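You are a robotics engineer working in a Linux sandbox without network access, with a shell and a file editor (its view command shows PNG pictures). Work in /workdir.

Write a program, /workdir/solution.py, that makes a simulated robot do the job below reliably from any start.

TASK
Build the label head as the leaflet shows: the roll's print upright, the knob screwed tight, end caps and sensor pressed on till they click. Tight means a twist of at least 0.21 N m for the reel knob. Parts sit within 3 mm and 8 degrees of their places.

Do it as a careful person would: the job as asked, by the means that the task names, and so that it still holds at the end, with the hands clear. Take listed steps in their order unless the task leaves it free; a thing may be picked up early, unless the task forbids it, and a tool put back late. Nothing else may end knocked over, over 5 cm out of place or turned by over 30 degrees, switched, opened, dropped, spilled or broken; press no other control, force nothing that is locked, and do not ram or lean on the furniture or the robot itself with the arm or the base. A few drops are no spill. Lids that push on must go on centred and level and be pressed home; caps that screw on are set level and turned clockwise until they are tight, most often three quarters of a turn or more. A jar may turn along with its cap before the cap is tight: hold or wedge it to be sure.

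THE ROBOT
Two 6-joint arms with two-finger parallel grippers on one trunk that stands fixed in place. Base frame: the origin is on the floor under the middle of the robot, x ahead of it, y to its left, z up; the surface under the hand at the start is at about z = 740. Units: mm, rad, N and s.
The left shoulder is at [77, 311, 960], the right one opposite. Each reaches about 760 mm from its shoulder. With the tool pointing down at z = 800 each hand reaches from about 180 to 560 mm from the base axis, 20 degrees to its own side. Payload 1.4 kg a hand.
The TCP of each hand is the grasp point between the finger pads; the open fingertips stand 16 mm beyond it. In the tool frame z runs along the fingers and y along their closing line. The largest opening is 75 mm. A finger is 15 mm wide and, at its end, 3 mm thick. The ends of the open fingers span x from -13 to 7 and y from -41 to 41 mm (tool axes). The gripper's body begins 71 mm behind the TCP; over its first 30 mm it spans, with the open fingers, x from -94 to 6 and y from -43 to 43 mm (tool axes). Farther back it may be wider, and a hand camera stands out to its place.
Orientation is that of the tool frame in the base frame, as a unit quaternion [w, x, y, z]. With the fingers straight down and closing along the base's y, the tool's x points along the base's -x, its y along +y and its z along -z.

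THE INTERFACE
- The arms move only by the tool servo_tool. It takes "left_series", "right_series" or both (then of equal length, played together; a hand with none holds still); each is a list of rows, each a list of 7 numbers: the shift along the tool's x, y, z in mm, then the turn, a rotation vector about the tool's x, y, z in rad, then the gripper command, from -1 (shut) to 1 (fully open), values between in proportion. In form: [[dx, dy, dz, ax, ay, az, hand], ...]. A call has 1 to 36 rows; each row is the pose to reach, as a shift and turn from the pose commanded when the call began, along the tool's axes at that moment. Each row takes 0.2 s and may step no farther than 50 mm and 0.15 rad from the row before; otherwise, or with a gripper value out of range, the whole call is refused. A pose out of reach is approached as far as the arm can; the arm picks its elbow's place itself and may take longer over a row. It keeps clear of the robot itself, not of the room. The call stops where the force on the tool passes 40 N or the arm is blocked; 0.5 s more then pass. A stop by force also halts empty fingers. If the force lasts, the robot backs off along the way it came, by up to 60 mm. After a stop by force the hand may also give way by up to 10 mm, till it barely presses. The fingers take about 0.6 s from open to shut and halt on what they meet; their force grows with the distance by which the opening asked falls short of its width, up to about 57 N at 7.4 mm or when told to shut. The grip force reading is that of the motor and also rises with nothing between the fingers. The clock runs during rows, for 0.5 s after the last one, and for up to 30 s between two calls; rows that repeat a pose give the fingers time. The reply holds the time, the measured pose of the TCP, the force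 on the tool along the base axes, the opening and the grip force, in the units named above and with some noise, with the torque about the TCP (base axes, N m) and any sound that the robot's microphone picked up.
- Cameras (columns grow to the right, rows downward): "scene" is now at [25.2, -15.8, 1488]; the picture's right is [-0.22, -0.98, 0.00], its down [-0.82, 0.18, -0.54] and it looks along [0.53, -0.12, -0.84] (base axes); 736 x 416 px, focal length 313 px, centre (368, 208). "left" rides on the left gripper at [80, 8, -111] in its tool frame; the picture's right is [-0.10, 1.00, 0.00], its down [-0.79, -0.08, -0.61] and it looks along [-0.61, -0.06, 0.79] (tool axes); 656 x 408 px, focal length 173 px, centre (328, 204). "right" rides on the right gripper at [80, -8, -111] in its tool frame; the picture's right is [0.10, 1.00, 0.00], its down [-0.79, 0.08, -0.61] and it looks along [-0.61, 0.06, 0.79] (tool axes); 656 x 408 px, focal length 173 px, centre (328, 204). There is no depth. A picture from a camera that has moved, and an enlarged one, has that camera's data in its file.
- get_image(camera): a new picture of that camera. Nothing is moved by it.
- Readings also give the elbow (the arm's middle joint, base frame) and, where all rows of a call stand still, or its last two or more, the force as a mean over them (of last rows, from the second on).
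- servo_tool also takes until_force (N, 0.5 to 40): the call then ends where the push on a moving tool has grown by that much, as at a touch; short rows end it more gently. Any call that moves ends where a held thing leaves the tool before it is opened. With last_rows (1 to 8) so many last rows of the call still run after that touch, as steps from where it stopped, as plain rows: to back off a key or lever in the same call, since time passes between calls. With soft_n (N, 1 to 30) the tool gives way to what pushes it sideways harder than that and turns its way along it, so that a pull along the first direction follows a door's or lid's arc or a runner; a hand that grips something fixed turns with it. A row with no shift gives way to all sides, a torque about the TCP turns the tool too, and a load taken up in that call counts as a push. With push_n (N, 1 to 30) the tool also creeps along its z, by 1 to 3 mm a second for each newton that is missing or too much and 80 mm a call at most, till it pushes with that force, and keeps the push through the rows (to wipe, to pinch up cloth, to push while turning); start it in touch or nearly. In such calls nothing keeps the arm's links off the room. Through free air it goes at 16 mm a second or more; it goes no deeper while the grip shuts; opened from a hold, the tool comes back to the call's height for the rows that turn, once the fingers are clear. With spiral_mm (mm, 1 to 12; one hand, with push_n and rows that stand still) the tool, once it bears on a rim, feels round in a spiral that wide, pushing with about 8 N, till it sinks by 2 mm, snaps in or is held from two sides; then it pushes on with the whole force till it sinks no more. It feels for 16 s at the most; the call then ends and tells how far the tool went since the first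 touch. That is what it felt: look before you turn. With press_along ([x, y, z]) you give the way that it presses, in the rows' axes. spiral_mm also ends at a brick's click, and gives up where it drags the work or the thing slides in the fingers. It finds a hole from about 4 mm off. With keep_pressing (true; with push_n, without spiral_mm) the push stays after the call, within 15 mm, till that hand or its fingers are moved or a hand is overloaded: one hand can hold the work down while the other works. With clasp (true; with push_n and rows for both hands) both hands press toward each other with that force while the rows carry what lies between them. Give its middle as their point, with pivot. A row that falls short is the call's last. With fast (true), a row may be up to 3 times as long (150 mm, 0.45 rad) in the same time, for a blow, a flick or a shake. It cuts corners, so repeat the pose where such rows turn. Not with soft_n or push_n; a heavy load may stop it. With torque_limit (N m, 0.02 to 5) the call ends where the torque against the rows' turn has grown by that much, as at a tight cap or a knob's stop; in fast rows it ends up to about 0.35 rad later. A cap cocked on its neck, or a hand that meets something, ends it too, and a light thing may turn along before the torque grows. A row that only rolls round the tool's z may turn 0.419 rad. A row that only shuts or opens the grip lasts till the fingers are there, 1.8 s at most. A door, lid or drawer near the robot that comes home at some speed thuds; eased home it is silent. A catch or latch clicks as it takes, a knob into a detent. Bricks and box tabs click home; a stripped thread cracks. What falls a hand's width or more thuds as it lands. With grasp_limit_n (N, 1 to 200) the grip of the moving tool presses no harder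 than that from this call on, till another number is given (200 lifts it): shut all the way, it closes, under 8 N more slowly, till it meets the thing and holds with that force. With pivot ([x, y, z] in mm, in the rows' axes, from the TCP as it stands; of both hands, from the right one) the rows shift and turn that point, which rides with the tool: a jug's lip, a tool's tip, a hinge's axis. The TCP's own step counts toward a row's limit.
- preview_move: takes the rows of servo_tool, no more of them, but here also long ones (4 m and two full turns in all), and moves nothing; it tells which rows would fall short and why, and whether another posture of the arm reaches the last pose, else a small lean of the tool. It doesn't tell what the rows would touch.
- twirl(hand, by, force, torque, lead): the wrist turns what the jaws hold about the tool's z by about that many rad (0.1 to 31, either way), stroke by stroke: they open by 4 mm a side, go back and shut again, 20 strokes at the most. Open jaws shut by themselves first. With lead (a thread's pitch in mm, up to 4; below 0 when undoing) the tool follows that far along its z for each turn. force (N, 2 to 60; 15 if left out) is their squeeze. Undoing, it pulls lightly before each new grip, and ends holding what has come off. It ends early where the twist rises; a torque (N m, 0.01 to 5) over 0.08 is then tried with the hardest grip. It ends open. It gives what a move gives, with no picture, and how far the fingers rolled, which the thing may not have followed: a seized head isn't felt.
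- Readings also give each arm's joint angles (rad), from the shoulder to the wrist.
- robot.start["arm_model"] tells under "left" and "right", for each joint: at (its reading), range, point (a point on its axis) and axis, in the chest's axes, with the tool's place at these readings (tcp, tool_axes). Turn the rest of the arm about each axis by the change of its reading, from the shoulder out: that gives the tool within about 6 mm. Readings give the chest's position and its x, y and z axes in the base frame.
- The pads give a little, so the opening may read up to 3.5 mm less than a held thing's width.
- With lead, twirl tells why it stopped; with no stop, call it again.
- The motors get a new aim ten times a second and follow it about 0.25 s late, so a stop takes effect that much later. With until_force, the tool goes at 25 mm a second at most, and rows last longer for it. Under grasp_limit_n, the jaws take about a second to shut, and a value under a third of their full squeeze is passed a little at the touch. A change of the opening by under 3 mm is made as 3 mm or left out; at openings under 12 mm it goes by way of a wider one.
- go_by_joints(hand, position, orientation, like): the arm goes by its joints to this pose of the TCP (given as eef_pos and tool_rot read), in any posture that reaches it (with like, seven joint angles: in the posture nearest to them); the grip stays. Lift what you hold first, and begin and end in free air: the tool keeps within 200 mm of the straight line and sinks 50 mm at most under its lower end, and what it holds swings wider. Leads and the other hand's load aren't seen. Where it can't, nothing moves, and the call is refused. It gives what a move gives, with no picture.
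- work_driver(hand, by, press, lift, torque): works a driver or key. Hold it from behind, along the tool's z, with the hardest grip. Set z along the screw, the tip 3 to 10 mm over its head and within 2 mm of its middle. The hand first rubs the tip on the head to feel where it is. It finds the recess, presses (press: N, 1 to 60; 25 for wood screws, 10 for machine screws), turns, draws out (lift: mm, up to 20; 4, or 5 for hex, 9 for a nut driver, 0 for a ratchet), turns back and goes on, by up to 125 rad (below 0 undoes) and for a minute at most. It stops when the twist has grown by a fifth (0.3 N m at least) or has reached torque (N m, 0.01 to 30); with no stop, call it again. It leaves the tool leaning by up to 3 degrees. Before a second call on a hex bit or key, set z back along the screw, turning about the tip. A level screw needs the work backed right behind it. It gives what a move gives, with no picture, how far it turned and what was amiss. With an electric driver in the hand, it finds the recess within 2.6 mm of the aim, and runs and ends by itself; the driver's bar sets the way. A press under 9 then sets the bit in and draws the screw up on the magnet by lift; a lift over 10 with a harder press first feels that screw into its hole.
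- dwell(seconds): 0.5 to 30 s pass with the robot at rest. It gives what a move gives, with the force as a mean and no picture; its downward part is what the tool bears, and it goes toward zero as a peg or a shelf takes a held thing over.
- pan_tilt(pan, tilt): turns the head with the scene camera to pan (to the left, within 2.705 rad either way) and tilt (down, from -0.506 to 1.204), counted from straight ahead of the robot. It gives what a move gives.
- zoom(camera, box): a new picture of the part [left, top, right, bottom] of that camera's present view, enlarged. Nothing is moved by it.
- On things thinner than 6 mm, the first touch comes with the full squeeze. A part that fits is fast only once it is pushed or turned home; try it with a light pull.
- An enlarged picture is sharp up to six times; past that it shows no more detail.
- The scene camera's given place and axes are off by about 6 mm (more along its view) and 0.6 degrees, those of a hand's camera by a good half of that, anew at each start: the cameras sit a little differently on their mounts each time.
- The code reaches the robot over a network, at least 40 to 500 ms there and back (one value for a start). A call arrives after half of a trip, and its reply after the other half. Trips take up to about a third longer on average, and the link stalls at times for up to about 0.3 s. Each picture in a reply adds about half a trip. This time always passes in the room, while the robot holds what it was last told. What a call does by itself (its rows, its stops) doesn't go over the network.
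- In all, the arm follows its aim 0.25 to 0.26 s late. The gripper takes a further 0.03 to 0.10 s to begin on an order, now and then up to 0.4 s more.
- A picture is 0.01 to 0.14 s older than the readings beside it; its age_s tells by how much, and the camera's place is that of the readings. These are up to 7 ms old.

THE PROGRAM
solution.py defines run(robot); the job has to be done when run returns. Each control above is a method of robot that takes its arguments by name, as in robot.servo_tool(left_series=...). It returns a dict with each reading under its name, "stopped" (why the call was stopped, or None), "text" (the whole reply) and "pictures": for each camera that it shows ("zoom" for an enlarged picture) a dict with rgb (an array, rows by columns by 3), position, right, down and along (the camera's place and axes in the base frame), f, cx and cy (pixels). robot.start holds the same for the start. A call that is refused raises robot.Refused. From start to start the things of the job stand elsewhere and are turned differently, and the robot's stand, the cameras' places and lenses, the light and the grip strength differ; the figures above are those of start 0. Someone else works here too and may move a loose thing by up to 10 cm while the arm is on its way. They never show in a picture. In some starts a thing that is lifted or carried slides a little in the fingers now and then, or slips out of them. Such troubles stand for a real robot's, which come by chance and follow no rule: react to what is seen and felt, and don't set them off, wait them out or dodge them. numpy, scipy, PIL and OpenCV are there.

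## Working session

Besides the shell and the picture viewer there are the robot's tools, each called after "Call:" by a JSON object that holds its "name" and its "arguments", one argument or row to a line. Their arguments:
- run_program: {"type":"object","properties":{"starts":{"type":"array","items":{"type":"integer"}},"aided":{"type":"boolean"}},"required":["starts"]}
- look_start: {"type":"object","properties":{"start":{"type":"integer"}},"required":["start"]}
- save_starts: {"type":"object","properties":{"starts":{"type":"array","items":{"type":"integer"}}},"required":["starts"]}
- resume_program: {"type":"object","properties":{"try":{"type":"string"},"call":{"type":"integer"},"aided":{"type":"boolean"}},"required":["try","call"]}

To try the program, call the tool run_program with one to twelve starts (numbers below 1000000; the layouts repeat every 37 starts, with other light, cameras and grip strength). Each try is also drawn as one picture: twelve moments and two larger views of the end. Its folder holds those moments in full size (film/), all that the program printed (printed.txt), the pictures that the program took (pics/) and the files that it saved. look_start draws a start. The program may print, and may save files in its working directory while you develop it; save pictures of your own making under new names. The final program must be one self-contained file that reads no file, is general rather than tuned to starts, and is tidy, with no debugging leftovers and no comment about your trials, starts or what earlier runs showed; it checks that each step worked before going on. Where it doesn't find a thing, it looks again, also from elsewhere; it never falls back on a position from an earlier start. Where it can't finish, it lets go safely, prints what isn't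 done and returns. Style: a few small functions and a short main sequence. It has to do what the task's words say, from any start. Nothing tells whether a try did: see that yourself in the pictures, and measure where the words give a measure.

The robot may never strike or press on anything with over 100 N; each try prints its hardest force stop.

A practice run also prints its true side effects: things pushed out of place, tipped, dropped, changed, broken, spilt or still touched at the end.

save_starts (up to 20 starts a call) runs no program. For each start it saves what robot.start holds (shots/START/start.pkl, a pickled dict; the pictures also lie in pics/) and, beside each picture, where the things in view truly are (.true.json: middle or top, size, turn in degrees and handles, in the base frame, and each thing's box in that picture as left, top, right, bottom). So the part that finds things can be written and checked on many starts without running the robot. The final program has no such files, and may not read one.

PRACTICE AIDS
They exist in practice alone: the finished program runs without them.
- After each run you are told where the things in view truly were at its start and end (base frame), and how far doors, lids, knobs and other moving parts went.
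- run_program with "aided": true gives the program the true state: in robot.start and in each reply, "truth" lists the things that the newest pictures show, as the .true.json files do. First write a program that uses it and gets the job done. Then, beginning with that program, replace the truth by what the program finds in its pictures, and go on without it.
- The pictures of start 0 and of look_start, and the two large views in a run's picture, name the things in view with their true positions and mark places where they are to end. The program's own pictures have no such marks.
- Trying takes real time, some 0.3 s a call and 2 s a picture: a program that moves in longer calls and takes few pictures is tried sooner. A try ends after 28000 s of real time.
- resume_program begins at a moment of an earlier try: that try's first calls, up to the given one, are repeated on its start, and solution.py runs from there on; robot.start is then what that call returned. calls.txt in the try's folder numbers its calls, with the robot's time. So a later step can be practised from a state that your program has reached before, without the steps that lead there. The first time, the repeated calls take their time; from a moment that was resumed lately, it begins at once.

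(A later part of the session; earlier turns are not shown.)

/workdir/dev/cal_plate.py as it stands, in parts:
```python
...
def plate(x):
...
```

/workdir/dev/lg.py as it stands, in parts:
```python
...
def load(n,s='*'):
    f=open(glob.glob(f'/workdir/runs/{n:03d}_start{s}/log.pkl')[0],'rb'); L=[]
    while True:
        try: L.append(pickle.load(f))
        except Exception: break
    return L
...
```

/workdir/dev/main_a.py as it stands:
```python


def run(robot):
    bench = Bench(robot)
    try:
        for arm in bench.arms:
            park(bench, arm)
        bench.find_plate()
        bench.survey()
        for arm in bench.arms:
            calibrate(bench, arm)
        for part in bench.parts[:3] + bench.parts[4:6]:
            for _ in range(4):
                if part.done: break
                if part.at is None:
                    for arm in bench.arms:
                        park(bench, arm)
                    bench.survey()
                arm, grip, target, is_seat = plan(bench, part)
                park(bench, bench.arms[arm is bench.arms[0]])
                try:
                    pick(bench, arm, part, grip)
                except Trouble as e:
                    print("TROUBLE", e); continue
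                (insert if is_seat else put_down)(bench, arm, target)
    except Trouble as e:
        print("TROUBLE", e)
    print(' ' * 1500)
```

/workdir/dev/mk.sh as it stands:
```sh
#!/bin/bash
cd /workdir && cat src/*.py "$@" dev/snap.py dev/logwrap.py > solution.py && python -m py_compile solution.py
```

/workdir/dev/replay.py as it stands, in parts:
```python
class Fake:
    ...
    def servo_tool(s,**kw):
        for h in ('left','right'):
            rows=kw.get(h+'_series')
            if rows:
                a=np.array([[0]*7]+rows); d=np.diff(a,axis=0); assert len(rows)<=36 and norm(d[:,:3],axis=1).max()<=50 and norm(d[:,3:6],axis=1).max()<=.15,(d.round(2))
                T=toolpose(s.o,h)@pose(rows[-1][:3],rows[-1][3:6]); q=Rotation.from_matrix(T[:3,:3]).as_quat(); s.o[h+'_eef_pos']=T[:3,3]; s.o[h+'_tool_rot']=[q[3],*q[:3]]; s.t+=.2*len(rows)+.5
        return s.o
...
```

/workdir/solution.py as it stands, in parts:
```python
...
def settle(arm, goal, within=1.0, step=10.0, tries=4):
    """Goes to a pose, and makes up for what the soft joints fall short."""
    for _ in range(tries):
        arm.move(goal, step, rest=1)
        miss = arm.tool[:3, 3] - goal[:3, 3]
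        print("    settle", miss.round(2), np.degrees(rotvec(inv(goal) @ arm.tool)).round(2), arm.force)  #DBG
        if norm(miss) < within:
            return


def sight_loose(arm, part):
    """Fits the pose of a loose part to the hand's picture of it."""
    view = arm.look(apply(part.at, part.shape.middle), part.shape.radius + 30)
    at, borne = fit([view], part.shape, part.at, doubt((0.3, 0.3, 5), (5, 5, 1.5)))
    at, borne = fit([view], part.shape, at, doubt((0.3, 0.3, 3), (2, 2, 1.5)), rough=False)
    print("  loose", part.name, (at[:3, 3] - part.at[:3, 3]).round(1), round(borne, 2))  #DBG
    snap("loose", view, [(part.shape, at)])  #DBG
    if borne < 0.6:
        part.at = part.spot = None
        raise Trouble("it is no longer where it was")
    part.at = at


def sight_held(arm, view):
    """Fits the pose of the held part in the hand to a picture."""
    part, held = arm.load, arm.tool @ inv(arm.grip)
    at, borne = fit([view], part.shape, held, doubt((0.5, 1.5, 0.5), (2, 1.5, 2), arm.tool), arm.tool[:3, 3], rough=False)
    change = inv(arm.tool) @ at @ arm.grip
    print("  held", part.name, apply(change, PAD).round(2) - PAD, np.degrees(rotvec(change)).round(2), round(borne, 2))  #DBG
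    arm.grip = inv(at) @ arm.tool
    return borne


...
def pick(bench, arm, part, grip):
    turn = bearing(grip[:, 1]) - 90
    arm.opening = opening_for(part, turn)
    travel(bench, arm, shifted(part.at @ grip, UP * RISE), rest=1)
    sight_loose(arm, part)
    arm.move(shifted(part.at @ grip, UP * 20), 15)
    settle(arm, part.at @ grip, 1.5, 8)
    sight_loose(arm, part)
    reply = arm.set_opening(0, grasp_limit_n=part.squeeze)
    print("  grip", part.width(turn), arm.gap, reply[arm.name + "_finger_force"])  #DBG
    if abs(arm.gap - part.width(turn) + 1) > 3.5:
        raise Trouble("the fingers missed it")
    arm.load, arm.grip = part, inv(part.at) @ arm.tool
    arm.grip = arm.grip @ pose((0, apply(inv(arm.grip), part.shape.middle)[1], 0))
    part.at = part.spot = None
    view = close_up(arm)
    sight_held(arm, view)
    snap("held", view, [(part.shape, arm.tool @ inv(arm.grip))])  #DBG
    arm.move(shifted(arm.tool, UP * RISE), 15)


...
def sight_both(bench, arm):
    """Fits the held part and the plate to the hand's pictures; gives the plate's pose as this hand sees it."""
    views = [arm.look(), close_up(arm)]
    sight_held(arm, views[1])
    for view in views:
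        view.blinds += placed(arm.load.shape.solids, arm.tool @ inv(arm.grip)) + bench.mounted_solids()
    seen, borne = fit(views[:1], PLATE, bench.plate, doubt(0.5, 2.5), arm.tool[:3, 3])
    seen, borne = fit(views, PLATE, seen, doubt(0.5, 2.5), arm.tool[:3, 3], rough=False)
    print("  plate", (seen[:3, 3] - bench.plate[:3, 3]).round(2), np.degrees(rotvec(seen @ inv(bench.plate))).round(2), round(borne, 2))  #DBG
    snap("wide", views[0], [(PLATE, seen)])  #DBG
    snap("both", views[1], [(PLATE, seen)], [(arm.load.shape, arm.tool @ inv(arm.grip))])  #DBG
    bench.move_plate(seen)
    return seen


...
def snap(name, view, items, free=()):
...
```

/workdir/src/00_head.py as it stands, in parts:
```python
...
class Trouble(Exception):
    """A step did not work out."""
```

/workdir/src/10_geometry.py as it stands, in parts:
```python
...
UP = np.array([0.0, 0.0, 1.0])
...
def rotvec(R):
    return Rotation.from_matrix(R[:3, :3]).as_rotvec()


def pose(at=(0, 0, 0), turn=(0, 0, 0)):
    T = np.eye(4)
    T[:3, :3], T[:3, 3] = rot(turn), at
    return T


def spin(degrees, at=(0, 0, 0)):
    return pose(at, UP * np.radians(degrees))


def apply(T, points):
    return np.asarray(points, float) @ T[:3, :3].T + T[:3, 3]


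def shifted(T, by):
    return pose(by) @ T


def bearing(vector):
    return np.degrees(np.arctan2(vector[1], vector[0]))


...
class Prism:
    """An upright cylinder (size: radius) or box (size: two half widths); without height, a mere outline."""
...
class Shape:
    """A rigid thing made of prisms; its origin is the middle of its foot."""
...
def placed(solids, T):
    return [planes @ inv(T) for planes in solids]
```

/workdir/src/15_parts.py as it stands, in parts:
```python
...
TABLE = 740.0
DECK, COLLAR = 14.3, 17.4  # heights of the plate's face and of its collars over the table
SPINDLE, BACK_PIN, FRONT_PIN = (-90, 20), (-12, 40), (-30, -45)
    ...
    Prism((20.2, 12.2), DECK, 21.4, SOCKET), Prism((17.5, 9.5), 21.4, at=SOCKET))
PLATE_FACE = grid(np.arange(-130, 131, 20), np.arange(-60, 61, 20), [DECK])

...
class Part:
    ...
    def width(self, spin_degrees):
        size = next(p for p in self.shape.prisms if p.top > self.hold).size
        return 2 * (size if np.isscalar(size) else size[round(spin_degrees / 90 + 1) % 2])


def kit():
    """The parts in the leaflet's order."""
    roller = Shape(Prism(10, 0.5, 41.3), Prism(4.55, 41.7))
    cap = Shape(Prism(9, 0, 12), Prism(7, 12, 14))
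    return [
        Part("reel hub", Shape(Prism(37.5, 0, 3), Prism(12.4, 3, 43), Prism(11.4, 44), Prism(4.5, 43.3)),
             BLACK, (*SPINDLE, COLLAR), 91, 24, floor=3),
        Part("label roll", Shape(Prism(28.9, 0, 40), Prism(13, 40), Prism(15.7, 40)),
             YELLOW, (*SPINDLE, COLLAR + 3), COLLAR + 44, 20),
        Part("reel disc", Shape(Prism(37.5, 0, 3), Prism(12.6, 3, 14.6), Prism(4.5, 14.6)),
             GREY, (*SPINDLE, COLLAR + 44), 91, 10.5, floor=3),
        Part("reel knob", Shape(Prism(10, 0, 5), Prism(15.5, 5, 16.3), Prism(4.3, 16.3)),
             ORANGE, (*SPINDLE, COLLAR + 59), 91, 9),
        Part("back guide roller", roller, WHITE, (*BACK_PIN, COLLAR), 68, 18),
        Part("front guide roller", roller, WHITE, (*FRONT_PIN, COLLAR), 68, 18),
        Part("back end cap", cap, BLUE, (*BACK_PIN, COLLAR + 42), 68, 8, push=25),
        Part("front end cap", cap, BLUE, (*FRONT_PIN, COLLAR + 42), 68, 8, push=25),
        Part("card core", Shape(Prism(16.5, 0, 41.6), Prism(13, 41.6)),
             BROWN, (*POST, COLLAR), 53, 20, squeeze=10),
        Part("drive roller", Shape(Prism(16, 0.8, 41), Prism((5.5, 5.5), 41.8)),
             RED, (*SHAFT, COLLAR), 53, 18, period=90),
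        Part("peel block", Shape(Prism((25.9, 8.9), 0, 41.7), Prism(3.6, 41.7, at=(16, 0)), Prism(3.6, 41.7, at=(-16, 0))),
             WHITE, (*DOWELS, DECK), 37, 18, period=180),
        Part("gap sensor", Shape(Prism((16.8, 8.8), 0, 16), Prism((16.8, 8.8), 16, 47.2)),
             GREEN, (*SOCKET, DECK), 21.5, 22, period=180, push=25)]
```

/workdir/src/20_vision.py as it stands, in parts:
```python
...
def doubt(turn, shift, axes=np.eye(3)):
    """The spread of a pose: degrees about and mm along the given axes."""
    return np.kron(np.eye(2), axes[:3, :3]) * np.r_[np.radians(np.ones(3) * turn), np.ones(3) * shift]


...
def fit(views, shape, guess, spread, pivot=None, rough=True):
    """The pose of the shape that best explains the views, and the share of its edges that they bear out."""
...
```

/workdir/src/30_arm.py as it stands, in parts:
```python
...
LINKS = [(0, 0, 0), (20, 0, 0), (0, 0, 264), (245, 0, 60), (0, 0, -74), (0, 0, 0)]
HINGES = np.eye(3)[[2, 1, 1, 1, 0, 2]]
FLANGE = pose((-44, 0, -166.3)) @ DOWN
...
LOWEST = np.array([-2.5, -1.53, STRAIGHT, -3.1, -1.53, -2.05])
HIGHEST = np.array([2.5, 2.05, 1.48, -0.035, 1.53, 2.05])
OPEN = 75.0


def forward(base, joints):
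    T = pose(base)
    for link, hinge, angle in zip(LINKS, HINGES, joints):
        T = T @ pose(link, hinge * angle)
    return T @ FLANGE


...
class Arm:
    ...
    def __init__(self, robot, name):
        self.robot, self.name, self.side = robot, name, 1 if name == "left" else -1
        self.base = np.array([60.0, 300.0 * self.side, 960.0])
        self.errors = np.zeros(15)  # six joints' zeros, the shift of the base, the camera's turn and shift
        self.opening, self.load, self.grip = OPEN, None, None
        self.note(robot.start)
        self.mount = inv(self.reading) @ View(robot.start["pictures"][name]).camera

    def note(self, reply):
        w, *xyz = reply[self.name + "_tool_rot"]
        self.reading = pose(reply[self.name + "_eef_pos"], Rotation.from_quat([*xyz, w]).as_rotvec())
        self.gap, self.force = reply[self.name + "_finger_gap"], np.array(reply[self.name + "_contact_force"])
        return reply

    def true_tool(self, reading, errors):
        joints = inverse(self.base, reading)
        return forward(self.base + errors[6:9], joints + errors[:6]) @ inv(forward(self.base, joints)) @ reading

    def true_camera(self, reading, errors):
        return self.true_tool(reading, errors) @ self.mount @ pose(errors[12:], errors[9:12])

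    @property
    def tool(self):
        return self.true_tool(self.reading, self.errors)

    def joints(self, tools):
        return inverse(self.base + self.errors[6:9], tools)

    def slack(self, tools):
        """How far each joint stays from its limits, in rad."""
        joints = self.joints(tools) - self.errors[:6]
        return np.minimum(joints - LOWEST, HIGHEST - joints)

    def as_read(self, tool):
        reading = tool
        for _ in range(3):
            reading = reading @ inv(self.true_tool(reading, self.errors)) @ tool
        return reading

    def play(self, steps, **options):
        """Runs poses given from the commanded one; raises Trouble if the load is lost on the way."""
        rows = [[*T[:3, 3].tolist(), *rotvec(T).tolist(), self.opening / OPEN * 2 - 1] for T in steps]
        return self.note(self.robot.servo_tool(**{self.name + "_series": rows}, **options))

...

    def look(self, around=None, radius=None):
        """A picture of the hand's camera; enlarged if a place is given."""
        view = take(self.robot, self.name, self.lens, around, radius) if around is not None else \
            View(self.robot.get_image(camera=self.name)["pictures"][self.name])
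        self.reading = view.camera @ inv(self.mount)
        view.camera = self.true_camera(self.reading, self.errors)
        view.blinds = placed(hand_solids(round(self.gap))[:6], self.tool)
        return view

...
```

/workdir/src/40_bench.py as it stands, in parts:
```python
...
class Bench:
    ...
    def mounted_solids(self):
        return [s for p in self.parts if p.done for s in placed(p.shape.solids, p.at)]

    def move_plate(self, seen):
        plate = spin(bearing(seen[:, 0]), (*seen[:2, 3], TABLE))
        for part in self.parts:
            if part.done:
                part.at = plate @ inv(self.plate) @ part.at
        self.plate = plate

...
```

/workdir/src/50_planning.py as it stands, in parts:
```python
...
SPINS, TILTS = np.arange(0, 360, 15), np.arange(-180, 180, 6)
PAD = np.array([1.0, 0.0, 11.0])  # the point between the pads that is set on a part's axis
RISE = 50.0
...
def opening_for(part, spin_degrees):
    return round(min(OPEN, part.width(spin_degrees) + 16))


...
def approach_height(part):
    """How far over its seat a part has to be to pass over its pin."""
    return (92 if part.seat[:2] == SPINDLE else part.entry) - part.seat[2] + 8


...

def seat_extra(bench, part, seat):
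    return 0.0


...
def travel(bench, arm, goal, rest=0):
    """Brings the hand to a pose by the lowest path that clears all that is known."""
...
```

```bash
cd /workdir && python - <<'E'
p='src/15_parts.py'; s=open(p).read()
a=s.index('DECK, COLLAR'); b=s.index('PLATE_FACE')
s=s[:a]+'''DECK, COLLAR = 16.0, 19.0  # heights of the plate's face and of its collars over the table
SPINDLE, BACK_PIN, FRONT_PIN = (-90, 20), (-12, 40), (-30, -45)
SHAFT, POST, SOCKET, DOWELS = (45, 25), (106, 36), (30, -45), (100, -45)

PLATE = Shape(
    Prism((139, 74), 5.7, DECK),
    Prism(12, DECK, COLLAR, SPINDLE), Prism(4, COLLAR, 91.2, SPINDLE),
    Prism(8, DECK, COLLAR, BACK_PIN), Prism(4, COLLAR, 68.5, BACK_PIN),
    Prism(8, DECK, COLLAR, FRONT_PIN), Prism(4, COLLAR, 68.5, FRONT_PIN),
    Prism(12, DECK, COLLAR, SHAFT), Prism((5, 5), COLLAR, 53.4, SHAFT),
    Prism(18, DECK, COLLAR, POST), Prism(12.4, COLLAR, 53.2, POST),
    Prism(3, DECK, 37.5, (84, -45)), Prism(3, DECK, 37.5, (116, -45)),
    Prism((20.2, 12.2), DECK, 23.1, SOCKET), Prism((17.5, 9.5), 23.1, at=SOCKET))
'''+s[b:]
for o,n in ((', 91, ',', 92, '),(', 68, ',', 69.5, '),(', 53, ',', 54.5, '),(', 37, ',', 38.5, '),(', 21.5, ',', 23, ')):
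    s=s.replace(o,n)
open(p,'w').write(s)

p='src/10_geometry.py'; s=open(p).read()
s=s.replace('''def bearing(''','''def between(a, b, share):
    return shifted(a, share * (b - a)[:3, 3]) @ pose(turn=share * rotvec(inv(a) @ b))


def bearing(''')
open(p,'w').write(s)

p='src/30_arm.py'; s=open(p).read()
s=s.replace('''OPEN = 75.0

''','''STIFFNESS = np.array([80.0, 80, 80, 10, 10, 10])  # N m a rad
OPEN = 75.0

''')
s=s.replace('''def forward(base, joints):
    T = pose(base)
    for link, hinge, angle in zip(LINKS, HINGES, joints):
        T = T @ pose(link, hinge * angle)
    return T @ FLANGE
''','''def chain(base, joints):
    frames = [pose(base)]
    for link, hinge, angle in zip(LINKS, HINGES, joints):
        frames.append(frames[-1] @ pose(link, hinge * angle))
    return frames[1:]


def forward(base, joints):
    return chain(base, joints)[-1] @ FLANGE
''')
s=s.replace('''        self.mount = inv''','''        self.aim = self.reading  # the reading at which the present command would leave it in free air
        self.mount = inv''')
a=s.index('    def play('); b=s.index('    def look(')
s=s[:a]+'''    def pressing(self, tool, force, at, twist=0.0):
        """The pose to aim at for the soft joints to press down at a point, and to twist about it, from a held pose."""
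        base, joints = self.base + self.errors[6:9], self.joints(tool)
        torques = [T[:3, :3] @ hinge @ (np.cross(at - T[:3, 3], -UP * force) / 1000 + UP * twist)
                   for T, hinge in zip(chain(base, joints), HINGES)]
        return forward(base, np.clip(joints + torques / STIFFNESS, LOWEST + self.errors[:6], HIGHEST + self.errors[:6]))

    def follow(self, path, rest=0, touching=False, **options):
        """Runs through the poses. Unless it is touching something, where it then rests corrects its later aims."""
        aims = [self.as_read(T) for T in path]
        aims += (aims or [self.aim])[-1:] * rest
        for first in range(0, len(aims), 36):
            steps = [inv(self.aim) @ T for T in aims[first:first + 36]]
            rows = [[*T[:3, 3].tolist(), *rotvec(T).tolist(), self.opening / OPEN * 2 - 1] for T in steps]
            reply = self.note(self.robot.servo_tool(**{self.name + "_series": rows}, **options))
            self.aim = self.aim @ steps[-1]
            if reply["stopped"] or "out of reach" in reply["text"]:
                print("    STOPPED", reply["stopped"], reply["text"][-300:].replace("\\n", " | "))  #DBG
                self.aim = self.reading
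                break
        if not touching:
            self.aim = between(self.aim, self.reading, 0.5 if norm((self.aim - self.reading)[:3, 3]) < 8 else 1)
        return reply

    def move(self, goal, step=20.0, rest=0, **options):
        """Goes straight to a pose."""
        start = self.true_tool(self.aim, self.errors)
        count = int(max(norm((goal - start)[:3, 3]) / step, norm(rotvec(inv(start) @ goal)) / 0.1)) + 1
        return self.follow([between(start, goal, (k + 1) / count) for k in range(count)], rest, **options)

    def set_opening(self, opening, **options):
        self.opening = min(opening, OPEN)
        return self.follow([], 3, True, **options)

'''+s[b:]
open(p,'w').write(s)
E
cat > src/60_handling.py <<'E'
# ---------------------------------------------------------------- taking and setting down

def settle(arm, goal, within, step=10.0):
    """Goes to a pose, and makes up for what the soft joints fall short."""
    for _ in range(3):
        arm.move(goal, step, rest=1)
        print("    settle", (arm.tool - goal)[:3, 3].round(2), np.degrees(rotvec(inv(goal) @ arm.tool)).round(2), arm.force)  #DBG
        if norm((arm.tool - goal)[:3, 3] * (1, 1, 0.6)) < within:
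            return


def sight_loose(arm, part):
    """Fits the pose of a loose part to the hand's picture of it."""
    view = arm.look(apply(part.at, part.shape.middle), part.shape.radius + 30)
    at, borne = fit([view], part.shape, part.at, doubt((0.3, 0.3, 5), (5, 5, 1.5)))
    at, borne = fit([view], part.shape, at, doubt((0.3, 0.3, 3), (2, 2, 1.5)), rough=False)
    print("  loose", part.name, (at[:3, 3] - part.at[:3, 3]).round(1), round(borne, 2))  #DBG
    snap("loose", view, [(part.shape, at)])  #DBG
    if borne < 0.6:
        part.at = part.spot = None
        raise Trouble("it is no longer where it was")
    part.at = at


def sight_held(arm, view):
    """Fits the pose of the held part in the hand to a picture."""
    part = arm.load
    at, borne = fit([view], part.shape, arm.held, doubt((0.5, 1.5, 0.5), (2, 1.5, 2), arm.tool), arm.tool[:3, 3], rough=False)
    change = inv(arm.tool) @ at @ arm.grip  #DBG
    print("  held", part.name, apply(change, PAD).round(2) - PAD, np.degrees(rotvec(change)).round(2), round(borne, 2))  #DBG
    arm.grip = inv(at) @ arm.tool
    return borne


def close_up(arm):
    shape = arm.load.shape
    return arm.look(apply(arm.held, shape.middle - 5 * UP), max(shape.radius, shape.height / 2) + 14)


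def pick(bench, arm, part, grip):
    turn = bearing(grip[:, 1]) - 90
    arm.opening = opening_for(part, turn)
    travel(bench, arm, shifted(part.at @ grip, UP * RISE), rest=1)
    sight_loose(arm, part)
    arm.move(shifted(part.at @ grip, UP * 20), 15)
    settle(arm, part.at @ grip, 1.5, 8)
    sight_loose(arm, part)
    reply = arm.set_opening(0, grasp_limit_n=part.squeeze)
    print("  grip", part.width(turn), arm.gap, reply[arm.name + "_finger_force"])  #DBG
    if abs(arm.gap - part.width(turn) + 1) > 3.5:
        raise Trouble("the fingers missed it")
    arm.load, arm.grip = part, inv(part.at) @ arm.tool
    arm.grip = arm.grip @ pose((0, apply(inv(arm.grip), part.shape.middle)[1], 0))
    part.at = part.spot = None
    view = close_up(arm)
    sight_held(arm, view)
    snap("held", view, [(part.shape, arm.held)])  #DBG
    arm.move(shifted(arm.tool, UP * RISE), 15)


def let_go(arm, rise):
    arm.move(arm.tool, touching=True)
    arm.load.at = arm.held
    arm.set_opening(arm.gap + 14)
    arm.load = None
    arm.move(shifted(arm.tool, UP * rise), 12)


def put_down(bench, arm, target):
    travel(bench, arm, shifted(target @ arm.grip, UP * RISE), rest=1)
    sight_held(arm, close_up(arm))
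    settle(arm, shifted(target @ arm.grip, UP * 8), 2, 12)
    arm.move(shifted(target @ arm.grip, -UP * 5), 3, touching=True)
    print("  down", arm.tool[:3, 3] - (target @ arm.grip)[:3, 3], arm.force)  #DBG
    let_go(arm, RISE)


# ---------------------------------------------------------------- putting parts on the plate

def sight_both(bench, arm):
    """Fits the held part and the plate to the hand's pictures; gives the plate's pose as this hand sees it."""
    views = [arm.look(), close_up(arm)]
    sight_held(arm, views[1])
    for view in views:
        view.blinds += placed(arm.load.shape.solids, arm.held) + bench.mounted_solids()
    seen, borne = fit(views[:1], PLATE, bench.plate, doubt(0.5, 2.5), arm.tool[:3, 3])
    seen, borne = fit(views, PLATE, seen, doubt(0.5, 2.5), arm.tool[:3, 3], rough=False)
    print("  plate", (seen[:3, 3] - bench.plate[:3, 3]).round(2), np.degrees(rotvec(seen @ inv(bench.plate))).round(2), round(borne, 2))  #DBG
    snap("wide", views[0], [(PLATE, seen)])  #DBG
    snap("both", views[1], [(PLATE, seen)], [(arm.load.shape, arm.held)])  #DBG
    bench.move_plate(seen)
    return seen


def bear_down(arm, seat, heights, forces, radii=0.0):
    """Aims the held part at heights over its seat, pressing and circling; gives the height that it came to."""
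    path = []
    for k, (height, force, radius) in enumerate(zip(*np.broadcast_arrays(heights, forces, radii))):
        foot = seat @ spin(0.6 * radius * np.sin(0.6 * k), (radius * np.cos(0.9 * k), radius * np.sin(0.9 * k), height))
        path.append(arm.pressing(foot @ arm.grip, force, foot[:3, 3]))
    reply = arm.follow(path, touching=True)
    off = inv(seat) @ arm.held  #DBG
    print("  bear", round(height, 1), round(force, 1), off[:3, 3].round(2), np.degrees(rotvec(off)).round(2), arm.force, reply.get("sound"), [k for k in reply if "sound" in k or "hear" in k])  #DBG
    return (inv(seat) @ arm.held)[2, 3]


def engage(bench, arm, on_plate):
    """Starts the held part on what takes it; gives its seat as this hand sees it."""
    over = arm.load.entry - arm.load.seat[2]
    seat = sight_both(bench, arm) @ on_plate
    for reach in (1.5, 2, 2.5, 2, 3, 2.5, 3.5, 4):
        hover = pose(UP * (over + 4))
        settle(arm, seat @ hover @ arm.grip, 1.5, 8)
        seat = sight_both(bench, arm) @ on_plate
        print("  off", (inv(seat @ hover) @ arm.held)[:3, 3], np.degrees(rotvec(inv(seat) @ arm.held)))  #DBG
        settle(arm, seat @ hover @ arm.grip, 1.0)
        rows = np.arange(30)
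        if bear_down(arm, seat, over + np.maximum(3 - rows, -3), np.interp(rows, (6, 29), (0, 3)),
                     np.interp(rows, (3, 22, 29), (0, reach, 0))) < over - 3:
            return seat
        arm.move(seat @ hover @ arm.grip, 5)
    raise Trouble("it does not go on")


def insert(bench, arm, target):
    part, on_plate = arm.load, inv(bench.plate) @ target
    travel(bench, arm, shifted(target @ arm.grip, UP * approach_height(part)), rest=1)
    seat = engage(bench, arm, on_plate)
    height = (inv(seat) @ arm.held)[2, 3]
    height = bear_down(arm, seat, np.linspace(height, -2, int(max(height, 0) / 4) + 3), 0)
    height = bear_down(arm, seat, max(height - 3, -1), np.linspace(1, 4, 7), 1)
    if part.push:
        for force in range(6, 32, 3):
            height = bear_down(arm, seat, height, [force - 2, force - 1, force])
        bear_down(arm, seat, height, np.linspace(force, 0, 8))
    sight_both(bench, arm)
    if part.name == "reel knob":
        screw(bench, arm, seat)
    else:
        let_go(arm, approach_height(part) + 10)
    part.done, part.at = True, bench.plate @ on_plate


def screw(bench, arm, seat):
    arm.move(arm.tool, touching=True)
    for _ in range(4):
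        reply = arm.note(bench.robot.twirl(hand=arm.name, by=6.0, force=15, torque=0.3, lead=1.25))
        print(reply["stopped"], reply["text"])
        snap("knob", close_up(arm), [])
        if reply["stopped"]: break
    arm.aim = arm.reading
    arm.opening = 45
    arm.load = None
    arm.move(shifted(arm.tool, UP * 30), 12)
E
python - <<'E'
p='/workdir/src/30_arm.py'; s=open(p).read()
s=s.replace('''    def joints(self, tools):''','''    @property
    def held(self):
        return self.tool @ inv(self.grip)

    def joints(self, tools):''')
open(p,'w').write(s)
p='/workdir/src/50_planning.py'; s=open(p).read()
s=s.replace('''def seat_extra(bench, part, seat):
    return 0.0''','''def seat_extra(bench, part, seat):
    return 100.0 * (TILTS != 0) * (part.name == "reel knob")''')
s=s.replace("(92 if part.seat[:2] == SPINDLE else part.entry)","(93 if part.seat[:2] == SPINDLE else part.entry)")
open(p,'w').write(s)
E
sed -i 's/bench.parts\[:3\] + bench.parts\[4:6\]/bench.parts/; s/for _ in range(4):/for _ in range(6):/' dev/main_a.py; dev/mk.sh dev/main_a.py
cat > dev/pr.sh <<'E'
#!/bin/bash
# pr.sh RUN START PATTERN
grep -E "$3" /workdir/runs/$(printf %03d $1)_start$2/printed.txt | cut -c1-${4:-150}
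E
chmod +x dev/pr.sh
```

```text
(no output)
```

Call:
{"name": "run_program", "arguments": {
  "starts": [8],
  "aided": true
}}

```text
start 8: the program ran to its end; ended at 883 s after 419 calls; force stops 0; side effects: none; picture: runs/012_start8/film.png
truly, at the start (base frame, mm): label head plate middle [372.0, -82.0, 786.0], turned 88.0 degrees; reel hub middle [292.0, 156.0, 762.0], turned 35.0 degrees; narrow label roll middle [473.0, 252.0, 760.0], turned -178.0 degrees; reel disc middle [532.0, -12.0, 747.0], turned 96.0 degrees; guide roller middle [260.0, -168.0, 761.0], turned -60.0 degrees; guide roller middle [475.0, 153.0, 761.0], turned -4.0 degrees; drive roller middle [552.0, -397.0, 761.0], turned -74.0 degrees; card core middle [459.0, -401.0, 761.0], turned 10.0 degrees; peel block middle [219.0, -407.0, 761.0], turned 134.0 degrees; reel knob middle [498.0, 91.0, 748.0], turned 117.0 degrees; end cap middle [537.0, -182.0, 747.0], turned 179.0 degrees; end cap middle [221.0, -335.0, 747.0], turned 154.0 degrees; gap sensor middle [276.0, -301.0, 749.0], turned -14.0 degrees
truly, at the end (base frame, mm): label head plate middle [372.0, -83.0, 786.0], turned 88.0 degrees; reel hub middle [349.0, -172.0, 781.0], turned -22.0 degrees; narrow label roll middle [349.0, -173.0, 782.0], turned -161.0 degrees; reel disc middle [349.0, -171.0, 811.0], turned 160.0 degrees; guide roller middle [332.0, -93.0, 780.0], turned -83.0 degrees; guide roller middle [416.0, -114.0, 780.0], turned -96.0 degrees; drive roller middle [349.0, -36.0, 780.0], turned 88.0 degrees; card core middle [340.0, 24.0, 780.0], turned 95.0 degrees; peel block middle [420.0, 16.0, 777.0], turned 88.0 degrees; reel knob middle [349.0, -172.0, 831.0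], turned -33.0 degrees; end cap middle [416.0, -114.0, 808.0], turned -20.0 degrees; end cap middle [332.0, -93.0, 808.0], turned 158.0 degrees; gap sensor middle [418.0, -54.0, 780.0], turned -91.0 degrees; label head leaflet middle [716.0, -47.0, 873.0], turned -88.0 degrees
65  2.06] [-0.24 -0.03 -0.25] [-0.1  0.4  6.5] None []
  bear 2.1 6 [-0.35 -0.56  2.09] [-0.07 -0.03 -0.1 ] [0.8 1.7 7.4] None []
  bear 2.1 9 [-0.43 -0.85  1.5 ] [-0.07 -0.04 -0.02] [ 0.4 -0.1  9.2] None []
  bear 1.5 12 [ 0.39 -0.91  0.77] [-0.24 -0.04 -0.17] [-2.  -0.4 11.4] None []
  bear 0.8 15 [ 0.14 -1.25  0.44] [-0.48 -0.12 -0.07] [-0.3 -0.2 15.1] None []
  bear 0.4 18 [-0.38 -2.42 -1.02] [-0.22 -0.19  0.07] [-2.4 -0.3 17.3] None ['heard']
  bear -1.0 21 [ 0.55 -1.83 -1.32] [-0.3  -0.28  0.  ] [-0.7 -0.7 20.6] None []
  bear -1.3 24 [ 0.93 -2.46 -2.12] [-0.38 -0.37  0.01] [-0.3  0.2 25.1] None []
  bear -2.1 27 [ 2.12 -3.23 -2.85] [-0.63 -0.46  0.03] [-1.4  0.8 26.1] None []
  bear -2.8 30 [ 2.98 -5.06 -6.06] [-0.94 -0.78  0.06] [-0.2 -0.3 29.3] None []
  bear -6.1 0.0 [-0.53 -0.13  1.44] [ 0.18 -0.11 -0.04] [0.9 2.6 4.5] None []
  held gap sensor [ 0.72  0.02 -1.87] [ 0.09 -0.43 -0.81] 0.85
  plate [-0.37  0.16 -0.27] [0.18 0.09 0.09] 0.89
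    snap 116 wide
    snap 117 both
```

```bash
cd /workdir && dev/pr.sh 12 8 '^ +(plan|off|bear|down|STOPPED)|TROUBLE|heard|roll(ed)|twist' 130 | sed 's/None//; s/\[\]//' | head -120
```

```text
  plan reel hub right tilt 0 cost 0.4 0.0 to [ 350. -168.  759.]
  off [-0.42  0.85  1.23] [ 0.17  0.04 -0.37]
  bear 70.0 3.0 [-0.48 -1.88 63.23] [-0.64  0.76  0.54] [ 0.4  0.6 -0.4]  
  bear -2.0 0 [-0.58 -1.16  1.82] [-0.38  0.5   0.21] [-0.4  0.4  4.2]  
  bear -1 4.0 [-0.33 -1.5   1.51] [-0.23  0.69  0.37] [-1.   0.5  6.8]  
  plan label roll left tilt 24 cost 6.8 0.0 to [ 349. -169.  762.]
  off [-0.67  0.99  1.12] [ 0.22 -0.6   0.02]
  bear 38.0 3.0 [ 0.56  1.67 26.42] [0.99 0.09 0.23] [ 1.9 -1.3  0.4]  
  bear -2.0 0 [ 1.03 -0.7  -1.05] [-0.19  0.16  0.33] [-1.6  2.5  2.9]  
  bear -1 4.0 [ 0.35 -0.97 -1.73] [0.04 0.02 0.25] [ 0.  -1.   5.5]  
  plan reel disc right tilt 18 cost 4.6 0.0 to [ 352. -169.  803.]
  off [ 1.18 -1.42  0.34] [-0.23 -0.09 -0.07]
  bear 26.0 3.0 [-1.32  1.25 20.79] [0.21 0.35 0.4 ] [ 0.6  0.6 -0.9]  
  bear -2.0 0 [0.22 0.55 1.93] [0.05 0.06 0.01] [-1.  -0.6  3.7]  
  bear -1 4.0 [-0.26  0.2   1.66] [-0.12  0.25 -0.24] [-0.3 -0.4  7.2]  
  plan reel knob left tilt 0 cost 0.0 12.0 to [248.   0. 740.]
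  down [-0.13  0.34 -0.78] [-0.1  1.3  3.9]
  plan reel knob right tilt 0 cost 0.0 0.0 to [ 349. -168.  818.]
  off [-0.93 -0.12 -1.2 ] [-0.38  0.08  0.22]
  bear 11.0 3.0 [-0.6   0.93  8.99] [ 0.49  0.13 -0.24] [0.3 0.6 1.7]  
  bear -2.0 0 [-0.39  1.43  8.41] [ 0.41  0.04 -0.16] [-0.9  0.2  7.8]  
  bear 5.4 4.0 [-0.51  1.07  8.48] [ 0.64  0.13 -0.16] [-1.2  0.6  6.1]  
fingers rolled: 6.004
fingers rolled: 6.004
fingers rolled: 3.491
  plan back guide roller right tilt 0 cost 2.2 0.0 to [332. -90. 759.]
  off [1.18 0.02 0.08] [-0.12 -0.27  0.02]
  bear 47.5 3.0 [-1.03  1.07 42.74] [-0.18  0.55 -0.08] [ 0.2 -0.7 -1.4]  
  bear -2.0 0 [-0.1   0.97 -0.08] [ 0.12  0.19 -0.25] [-0.7  0.1  1.7]  
  bear -1 4.0 [-0.75  0.81 -0.42] [-0.08  0.48 -0.24] [-0.4 -0.4  6.1]  
  plan front guide roller left tilt 18 cost 4.2 0.0 to [ 416. -110.  759.]
  off [ 1.89 -0.54  0.8 ] [ 0.11 -0.21 -0.17]
  bear 47.5 3.0 [-1.83 -0.81 37.73] [-0.2   0.79 -0.05] [-0.7  0.6 -0.5]  
  bear -2.0 0 [-0.31 -0.26  1.58] [ 0.11  0.22 -0.22] [ 2.6 -2.1  0. ]  
  bear -1 4.0 [-0.82 -1.01 -1.22] [ 0.1   0.19 -0.01] [-1.4  1.7  2.7]  
  plan back end cap right tilt 0 cost 4.3 0.0 to [333. -91. 801.]
  off [ 0.9  -0.97 -0.99] [-0.16  0.23  0.02]
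  bear 5.5 3.0 [-0.93  0.41  2.3 ] [ 0.27 -0.13  0.2 ] [ 1.4 -0.3 -1. ]  
  bear -2.0 0 [-0.47  0.82  1.74] [ 0.2  -0.38  0.19] [-0.7  0.2  2.1]  
  bear -1 4.0 [-0.36  0.35  1.32] [ 0.36 -0.37 -0.14] [0.4 0.1 5.3]  
  bear 1.3 6 [-0.83  0.74  1.19] [ 0.36 -0.21 -0.13] [1.7 0.4 6.9]  
  bear 1.2 9 [-0.78  0.05  0.41] [ 0.43 -0.29  0.03] [-0.7 -1.   8.7]  
  bear 0.4 12 [-1.23  0.45 -0.27] [ 0.44 -0.46  0.11] [ 0.7 -0.4 11.7]  ['heard']
  bear -0.3 15 [-1.21  0.27 -0.68] [ 0.19 -0.21  0.12] [-0.1  0.  13.5]  
  bear -0.7 18 [-1.24  0.38 -1.2 ] [ 0.27 -0.13  0.03] [ 0.6 -1.1 17.1]  
  bear -1.2 21 [-0.64 -0.54 -1.61] [ 0.19 -0.05 -0.12] [-0.6 -1.  20.5]  
  bear -1.6 24 [-1.34  0.28 -2.  ] [ 0.27 -0.13  0.12] [ 0.1  0.1 23.4]  
  bear -2.0 27 [-1.04 -0.87 -2.31] [ 0.19 -0.05 -0.29] [ 0.4 -1.2 26.5]  
  bear -2.3 30 [-3.34 -1.54 -3.99] [-0.13  0.11  0.05] [ 0.2  0.3 29. ]  
  bear -4.0 0.0 [ 0.17  0.01 -0.2 ] [ 0.12 -0.79 -0.22] [-0.8 -0.4  1.6]  
  plan front end cap right tilt 0 cost 0.0 0.0 to [ 415. -109.  801.]
  off [-1.25 -1.05  1.56] [-0.52  0.23  0.24]
  bear 5.5 3.0 [1.29 0.22 1.21] [ 0.05 -0.17  0.15] [-0.3 -1.   1.8]  
  bear -2.0 0 [0.09 0.4  1.32] [-0.05 -0.14  0.14] [-0.2 -1.   2. ]  
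  bear -1 4.0 [ 1.54 -0.32  0.61] [ 0.16 -0.2   0.15] [ 0.2 -0.4  5.9]  
  bear 0.6 6 [1.06 0.21 0.17] [ 0.22 -0.45 -0.01] [-0.2  0.   6.5]  
  bear 0.2 9 [ 1.94 -0.11 -1.09] [-0.06 -0.14  0.14] [-1.6 -0.2  8. ]  ['heard']
  bear -1.1 12 [ 1.7   0.13 -1.43] [ 0.22 -0.45  0.15] [-0.5 -0.2 11.6]  
  bear -1.4 15 [ 2.12 -0.08 -1.61] [ 0.13 -0.31  0.15] [ 0.3  0.1 15.2]  
  bear -1.6 18 [ 2.52 -0.07 -2.13] [ 0.22 -0.45  0.32] [-1.1  0.5 17.7]  
  bear -2.1 21 [ 2.3   0.06 -2.62] [ 0.24 -0.33  0.15] [-0.3  0.4 21.2]  
  bear -2.6 24 [ 2.39  0.34 -3.03] [ 0.21 -0.45  0.15] [ 0.5  0.6 24.1]  
  bear -3.0 27 [ 3.18  1.64 -4.54] [ 0.55 -0.53  0.16] [ 0.3 -0.1 26.6]  
  bear -4.5 30 [ 3.22  2.52 -8.14] [ 0.55 -0.53  0.16] [ 0.9  0.2 28.9]  
  bear -8.1 0.0 [-0.62  0.27 -3.42] [0.03 0.2  0.06] [0.8 0.8 1.7]  
  plan card core right tilt 0 cost 0.0 0.0 to [340.  29. 759.]
  off [-1.01 -1.66 -2.14] [ 0.15  0.44 -0.28]
  bear 32.5 3.0 [ 0.6   1.02 26.8 ] [ 0.26 -0.27  0.2 ] [-0.3  0.9  0.2]  
  bear -2.0 0 [1.74 0.4  4.34] [ 0.01 -0.2   0.19] [0.6 0.  0. ]  
  bear 1.3 4.0 [ 0.51  1.08 -0.98] [ 0.25 -0.12  0.2 ] [-0.7 -0.7  1.6]  
  plan drive roller right tilt 12 cost 1.7 0.0 to [348. -32. 759.]
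  off [-1.63  0.19 -1.97] [0.37 0.2  0.08]
  bear 32.5 3.0 [ 0.47  0.91 28.84] [ 0.17 -0.21  0.18] [ 1.1  1.1 -0.5]  
  bear -2.0 0 [0.24 0.93 2.08] [ 0.13 -0.06  0.09] [-2.  -0.2 -0.1]  
  bear -0.9 4.0 [0.53 0.54 0.88] [-0.11 -0.01  0.15] [0.5 0.9 2.2]  
  plan peel block right tilt 0 cost 2.9 0.0 to [419.  21. 756.]
  off [-2.04 -1.11  1.76] [0.01 0.24 0.08]
  bear 19.5 3.0 [-0.35  0.92 11.73] [0.23 0.56 0.1 ] [ 0.1 -0.8 -0.3]  
  bear -2.0 0 [1.18 0.24 0.63] [-0.11  0.09  0.09] [-0.3 -0.5 -1.1]  
  bear -1 4.0 [ 0.92  0.36 -0.74] [-0.23  0.2   0.2 ] [-0.9 -0.7  4.1]  
  plan gap sensor right tilt -48 cost 18.9 13.3 to [ 396. -316.  740.]
  down [-0.12 -0.11 -1.07] [-1.4  1.1  2.4]
  plan gap sensor right tilt 6 cost 1.3 0.0 to [419. -48. 756.]
  off [ 0.08 -0.37  0.95] [ 0.04 -0.25  0.4 ]
  bear 4.0 3.0 [-0.83 -1.03  2.55] [-0.38 -0.05  0.33] [-0.2  0.1  3.4]  
  bear -2.0 0 [-0.91 -0.71  2.69] [-0.14 -0.12  0.15] [-0.3  0.1  3.1]  
  bear -0.3 4.0 [-0.34 -0.65  2.06] [-0.24 -0.03 -0.25] [-0.1  0.4  6.5]  
  bear 2.1 6 [-0.35 -0.56  2.09] [-0.07 -0.03 -0.1 ] [0.8 1.7 7.4]  
  bear 2.1 9 [-0.43 -0.85  1.5 ] [-0.07 -0.04 -0.02] [ 0.4 -0.1  9.2]  
  bear 1.5 12 [ 0.39 -0.91  0.77] [-0.24 -0.04 -0.17] [-2.  -0.4 11.4]  
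  bear 0.8 15 [ 0.14 -1.25  0.44] [-0.48 -0.12 -0.07] [-0.3 -0.2 15.1]  
  bear 0.4 18 [-0.38 -2.42 -1.02] [-0.22 -0.19  0.07] [-2.4 -0.3 17.3]  ['heard']
  bear -1.0 21 [ 0.55 -1.83 -1.32] [-0.3  -0.28  0.  ] [-0.7 -0.7 20.6]  
  bear -1.3 24 [ 0.93 -2.46 -2.12] [-0.38 -0.37  0.01] [-0.3  0.2 25.1]  
  bear -2.1 27 [ 2.12 -3.23 -2.85] [-0.63 -0.46  0.03] [-1.4  0.8 26.1]  
  bear -2.8 30 [ 2.98 -5.06 -6.06] [-0.94 -0.78  0.06] [-0.2 -0.3 29.3]  
  bear -6.1 0.0 [-0.53 -0.13  1.44] [ 0.18 -0.11 -0.04] [0.9 2.6 4.5]  
```

View /workdir/runs/012_start8/film.png

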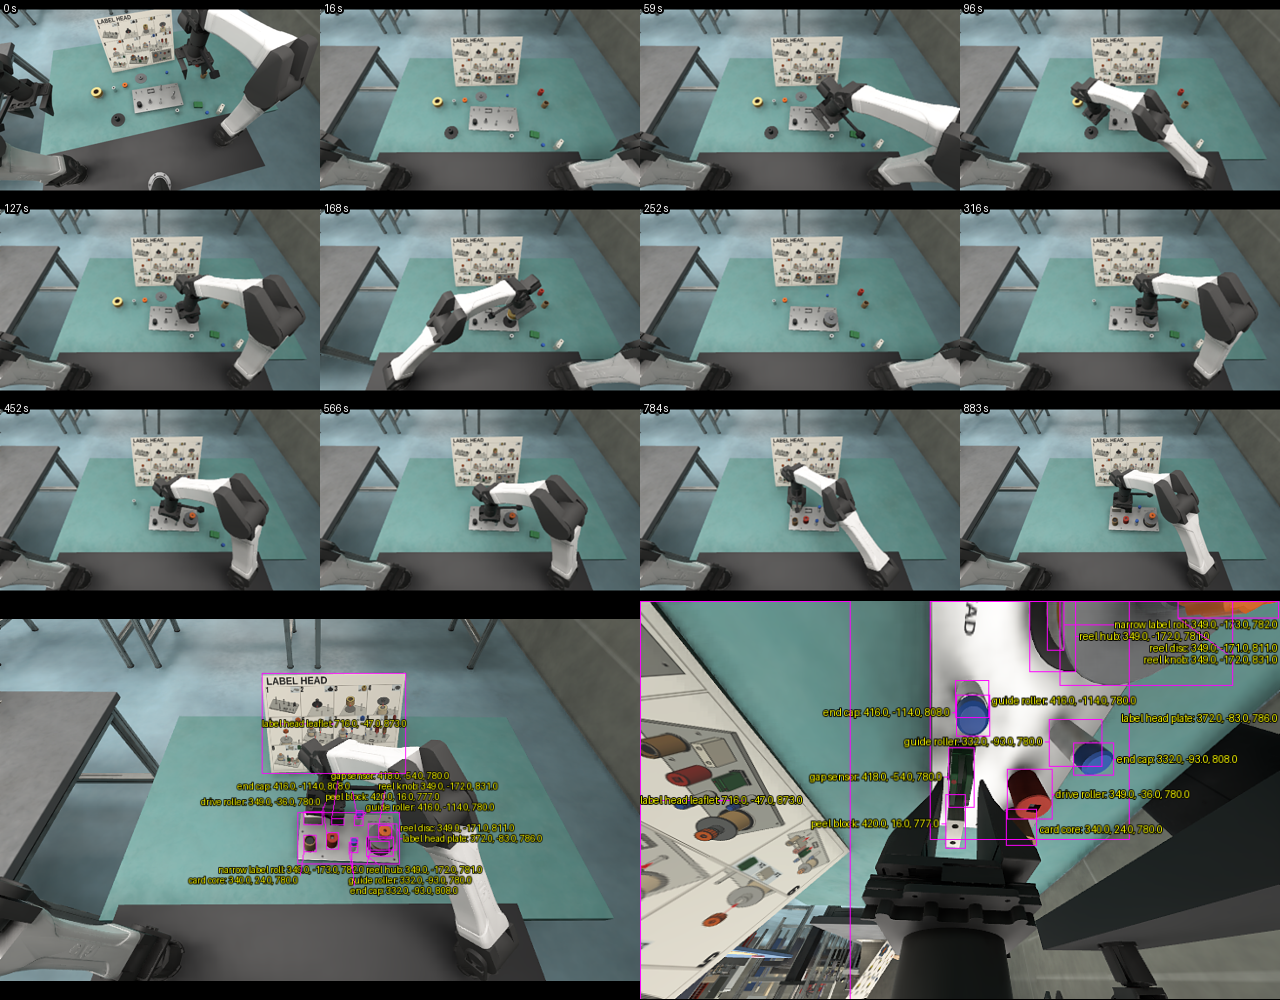

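```bash
cd /workdir && python - <<'E'
import sys; sys.path.insert(0,'dev')
from lg import *
L=load(12,8)
for i,(n,kw,o,dt) in enumerate(L):
    if n=='twirl':
        print(i,kw,o['stopped']); print({k:v for k,v in o.items() if not k.startswith(('left','chest','head','text','truth','pictures'))}); print([t for t in o.get('truth',[]) if 'knob' in t['name']])
    if 'heard' in o: print(i,n,o['heard'])
    if n=='zoom' and 130<i<215:
        k=[t for t in o.get('truth',[]) if 'knob' in t['name']]
        if k: print(i,k[0]['centre'],k[0]['yaw'],k[0]['tilt'],[x for x in k[0] if x not in('name','centre','size','yaw','tilt','foot_top_z')])
E
ls runs/012_start8 | grep -v snap_; ls runs/012_start8 | grep knob
```

```text
131 [496.0, 91.0, 748.0] 117.0 0 []
134 [249.0, -7.0, 804.0] 126.0 1 []
143 [247.0, -3.0, 748.0] 126.0 0 []
146 [247.0, -3.0, 748.0] 126.0 0 []
148 [246.0, -3.0, 748.0] 127.0 0 []
152 [350.0, -171.0, 853.0] 125.0 0 []
156 [348.0, -172.0, 843.0] 125.0 1 []
163 [349.0, -172.0, 834.0] 125.0 0 []
165 {'hand': 'right', 'by': 6.0, 'force': 15, 'torque': 0.3, 'lead': 1.25} None
{'stopped': None, 't': 360.6, 'right_eef_pos': [345.4, -173.4, 849.2], 'right_tool_rot': [0.0, 0.779, -0.626, -0.036], 'right_contact_force': [-0.2, -0.1, 0.3], 'right_mean force': [-0.36, -0.17, -0.02], 'right_torque': [-0.01, 0.0, 0.06], 'right_finger_gap': 47.4, 'right_finger_force': 0.1, 'right_joint angles': [0.517, 0.335, 0.0, 1.962, 0.871, 1.504, -1.271], 'right_elbow': [153.0, -247.1, 1209.0], 'fingers rolled': 6.004, 'strokes': 4}
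[{'name': 'reel knob', 'centre': [349.0, -172.0, 833.0], 'size': [32.0, 32.0, 17.0], 'yaw': 148.0, 'tilt': 0, 'foot_top_z': [825.0, 842.0]}]
166 [349.0, -172.0, 833.0] 148.0 0 []
167 {'hand': 'right', 'by': 6.0, 'force': 15, 'torque': 0.3, 'lead': 1.25} None
{'stopped': None, 't': 383.2, 'right_eef_pos': [346.1, -174.8, 853.2], 'right_tool_rot': [-0.035, 0.506, 0.862, 0.008], 'right_contact_force': [0.6, 0.1, -0.6], 'right_mean force': [0.48, -0.01, 0.17], 'right_torque': [0.02, -0.03, 0.03], 'right_finger_gap': 47.4, 'right_finger_force': 0.1, 'right_joint angles': [0.244, 0.333, 0.0, 1.97, 0.876, 1.511, 1.306], 'right_elbow': [163.0, -274.1, 1208.9], 'fingers rolled': 6.004, 'strokes': 3}
[{'name': 'reel knob', 'centre': [349.0, -172.0, 832.0], 'size': [32.0, 32.0, 17.0], 'yaw': 167.0, 'tilt': 0, 'foot_top_z': [824.0, 841.0]}]
168 [349.0, -172.0, 832.0] 167.0 0 []
169 {'hand': 'right', 'by': 6.0, 'force': 15, 'torque': 0.3, 'lead': 1.25} the grip shut on nothing
{'stopped': 'the grip shut on nothing', 't': 429.3, 'right_eef_pos': [345.7, -173.6, 853.4], 'right_tool_rot': [0.001, 0.761, -0.648, -0.033], 'right_contact_force': [-0.1, -0.7, 0.3], 'right_mean force': [-0.02, -0.04, 0.12], 'right_torque': [0.0, -0.04, -0.01], 'right_finger_gap': 0.0, 'right_finger_force': 27.3, 'right_joint angles': [0.515, 0.335, 0.0, 1.944, 0.887, 1.51, -1.216], 'right_elbow': [153.0, -247.0, 1209.1], 'fingers rolled': 3.491, 'strokes': 2}
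[{'name': 'reel knob', 'centre': [349.0, -172.0, 831.0], 'size': [32.0, 32.0, 17.0], 'yaw': -33.0, 'tilt': 0, 'foot_top_z': [823.0, 840.0]}]
170 [349.0, -172.0, 831.0] -33.0 0 []
173 [349.0, -172.0, 831.0] -33.0 0 []
178 [349.0, -172.0, 831.0] -33.0 0 []
180 [349.0, -172.0, 831.0] -33.0 0 []
184 [349.0, -172.0, 831.0] -33.0 0 []
188 [349.0, -172.0, 831.0] -33.0 0 []
194 [349.0, -172.0, 831.0] -33.0 0 []
200 [349.0, -172.0, 831.0] -33.0 0 []
204 [349.0, -172.0, 831.0] -33.0 0 []
206 [349.0, -172.0, 831.0] -33.0 0 []
210 [349.0, -172.0, 831.0] -33.0 0 []
247 servo_tool snap
282 servo_tool snap
409 servo_tool snap
calls.txt
film
film.png
log.pkl
pics
printed.txt
solution.py
snap_040_knob.jpg
snap_041_knob.jpg
snap_042_knob.jpg
```

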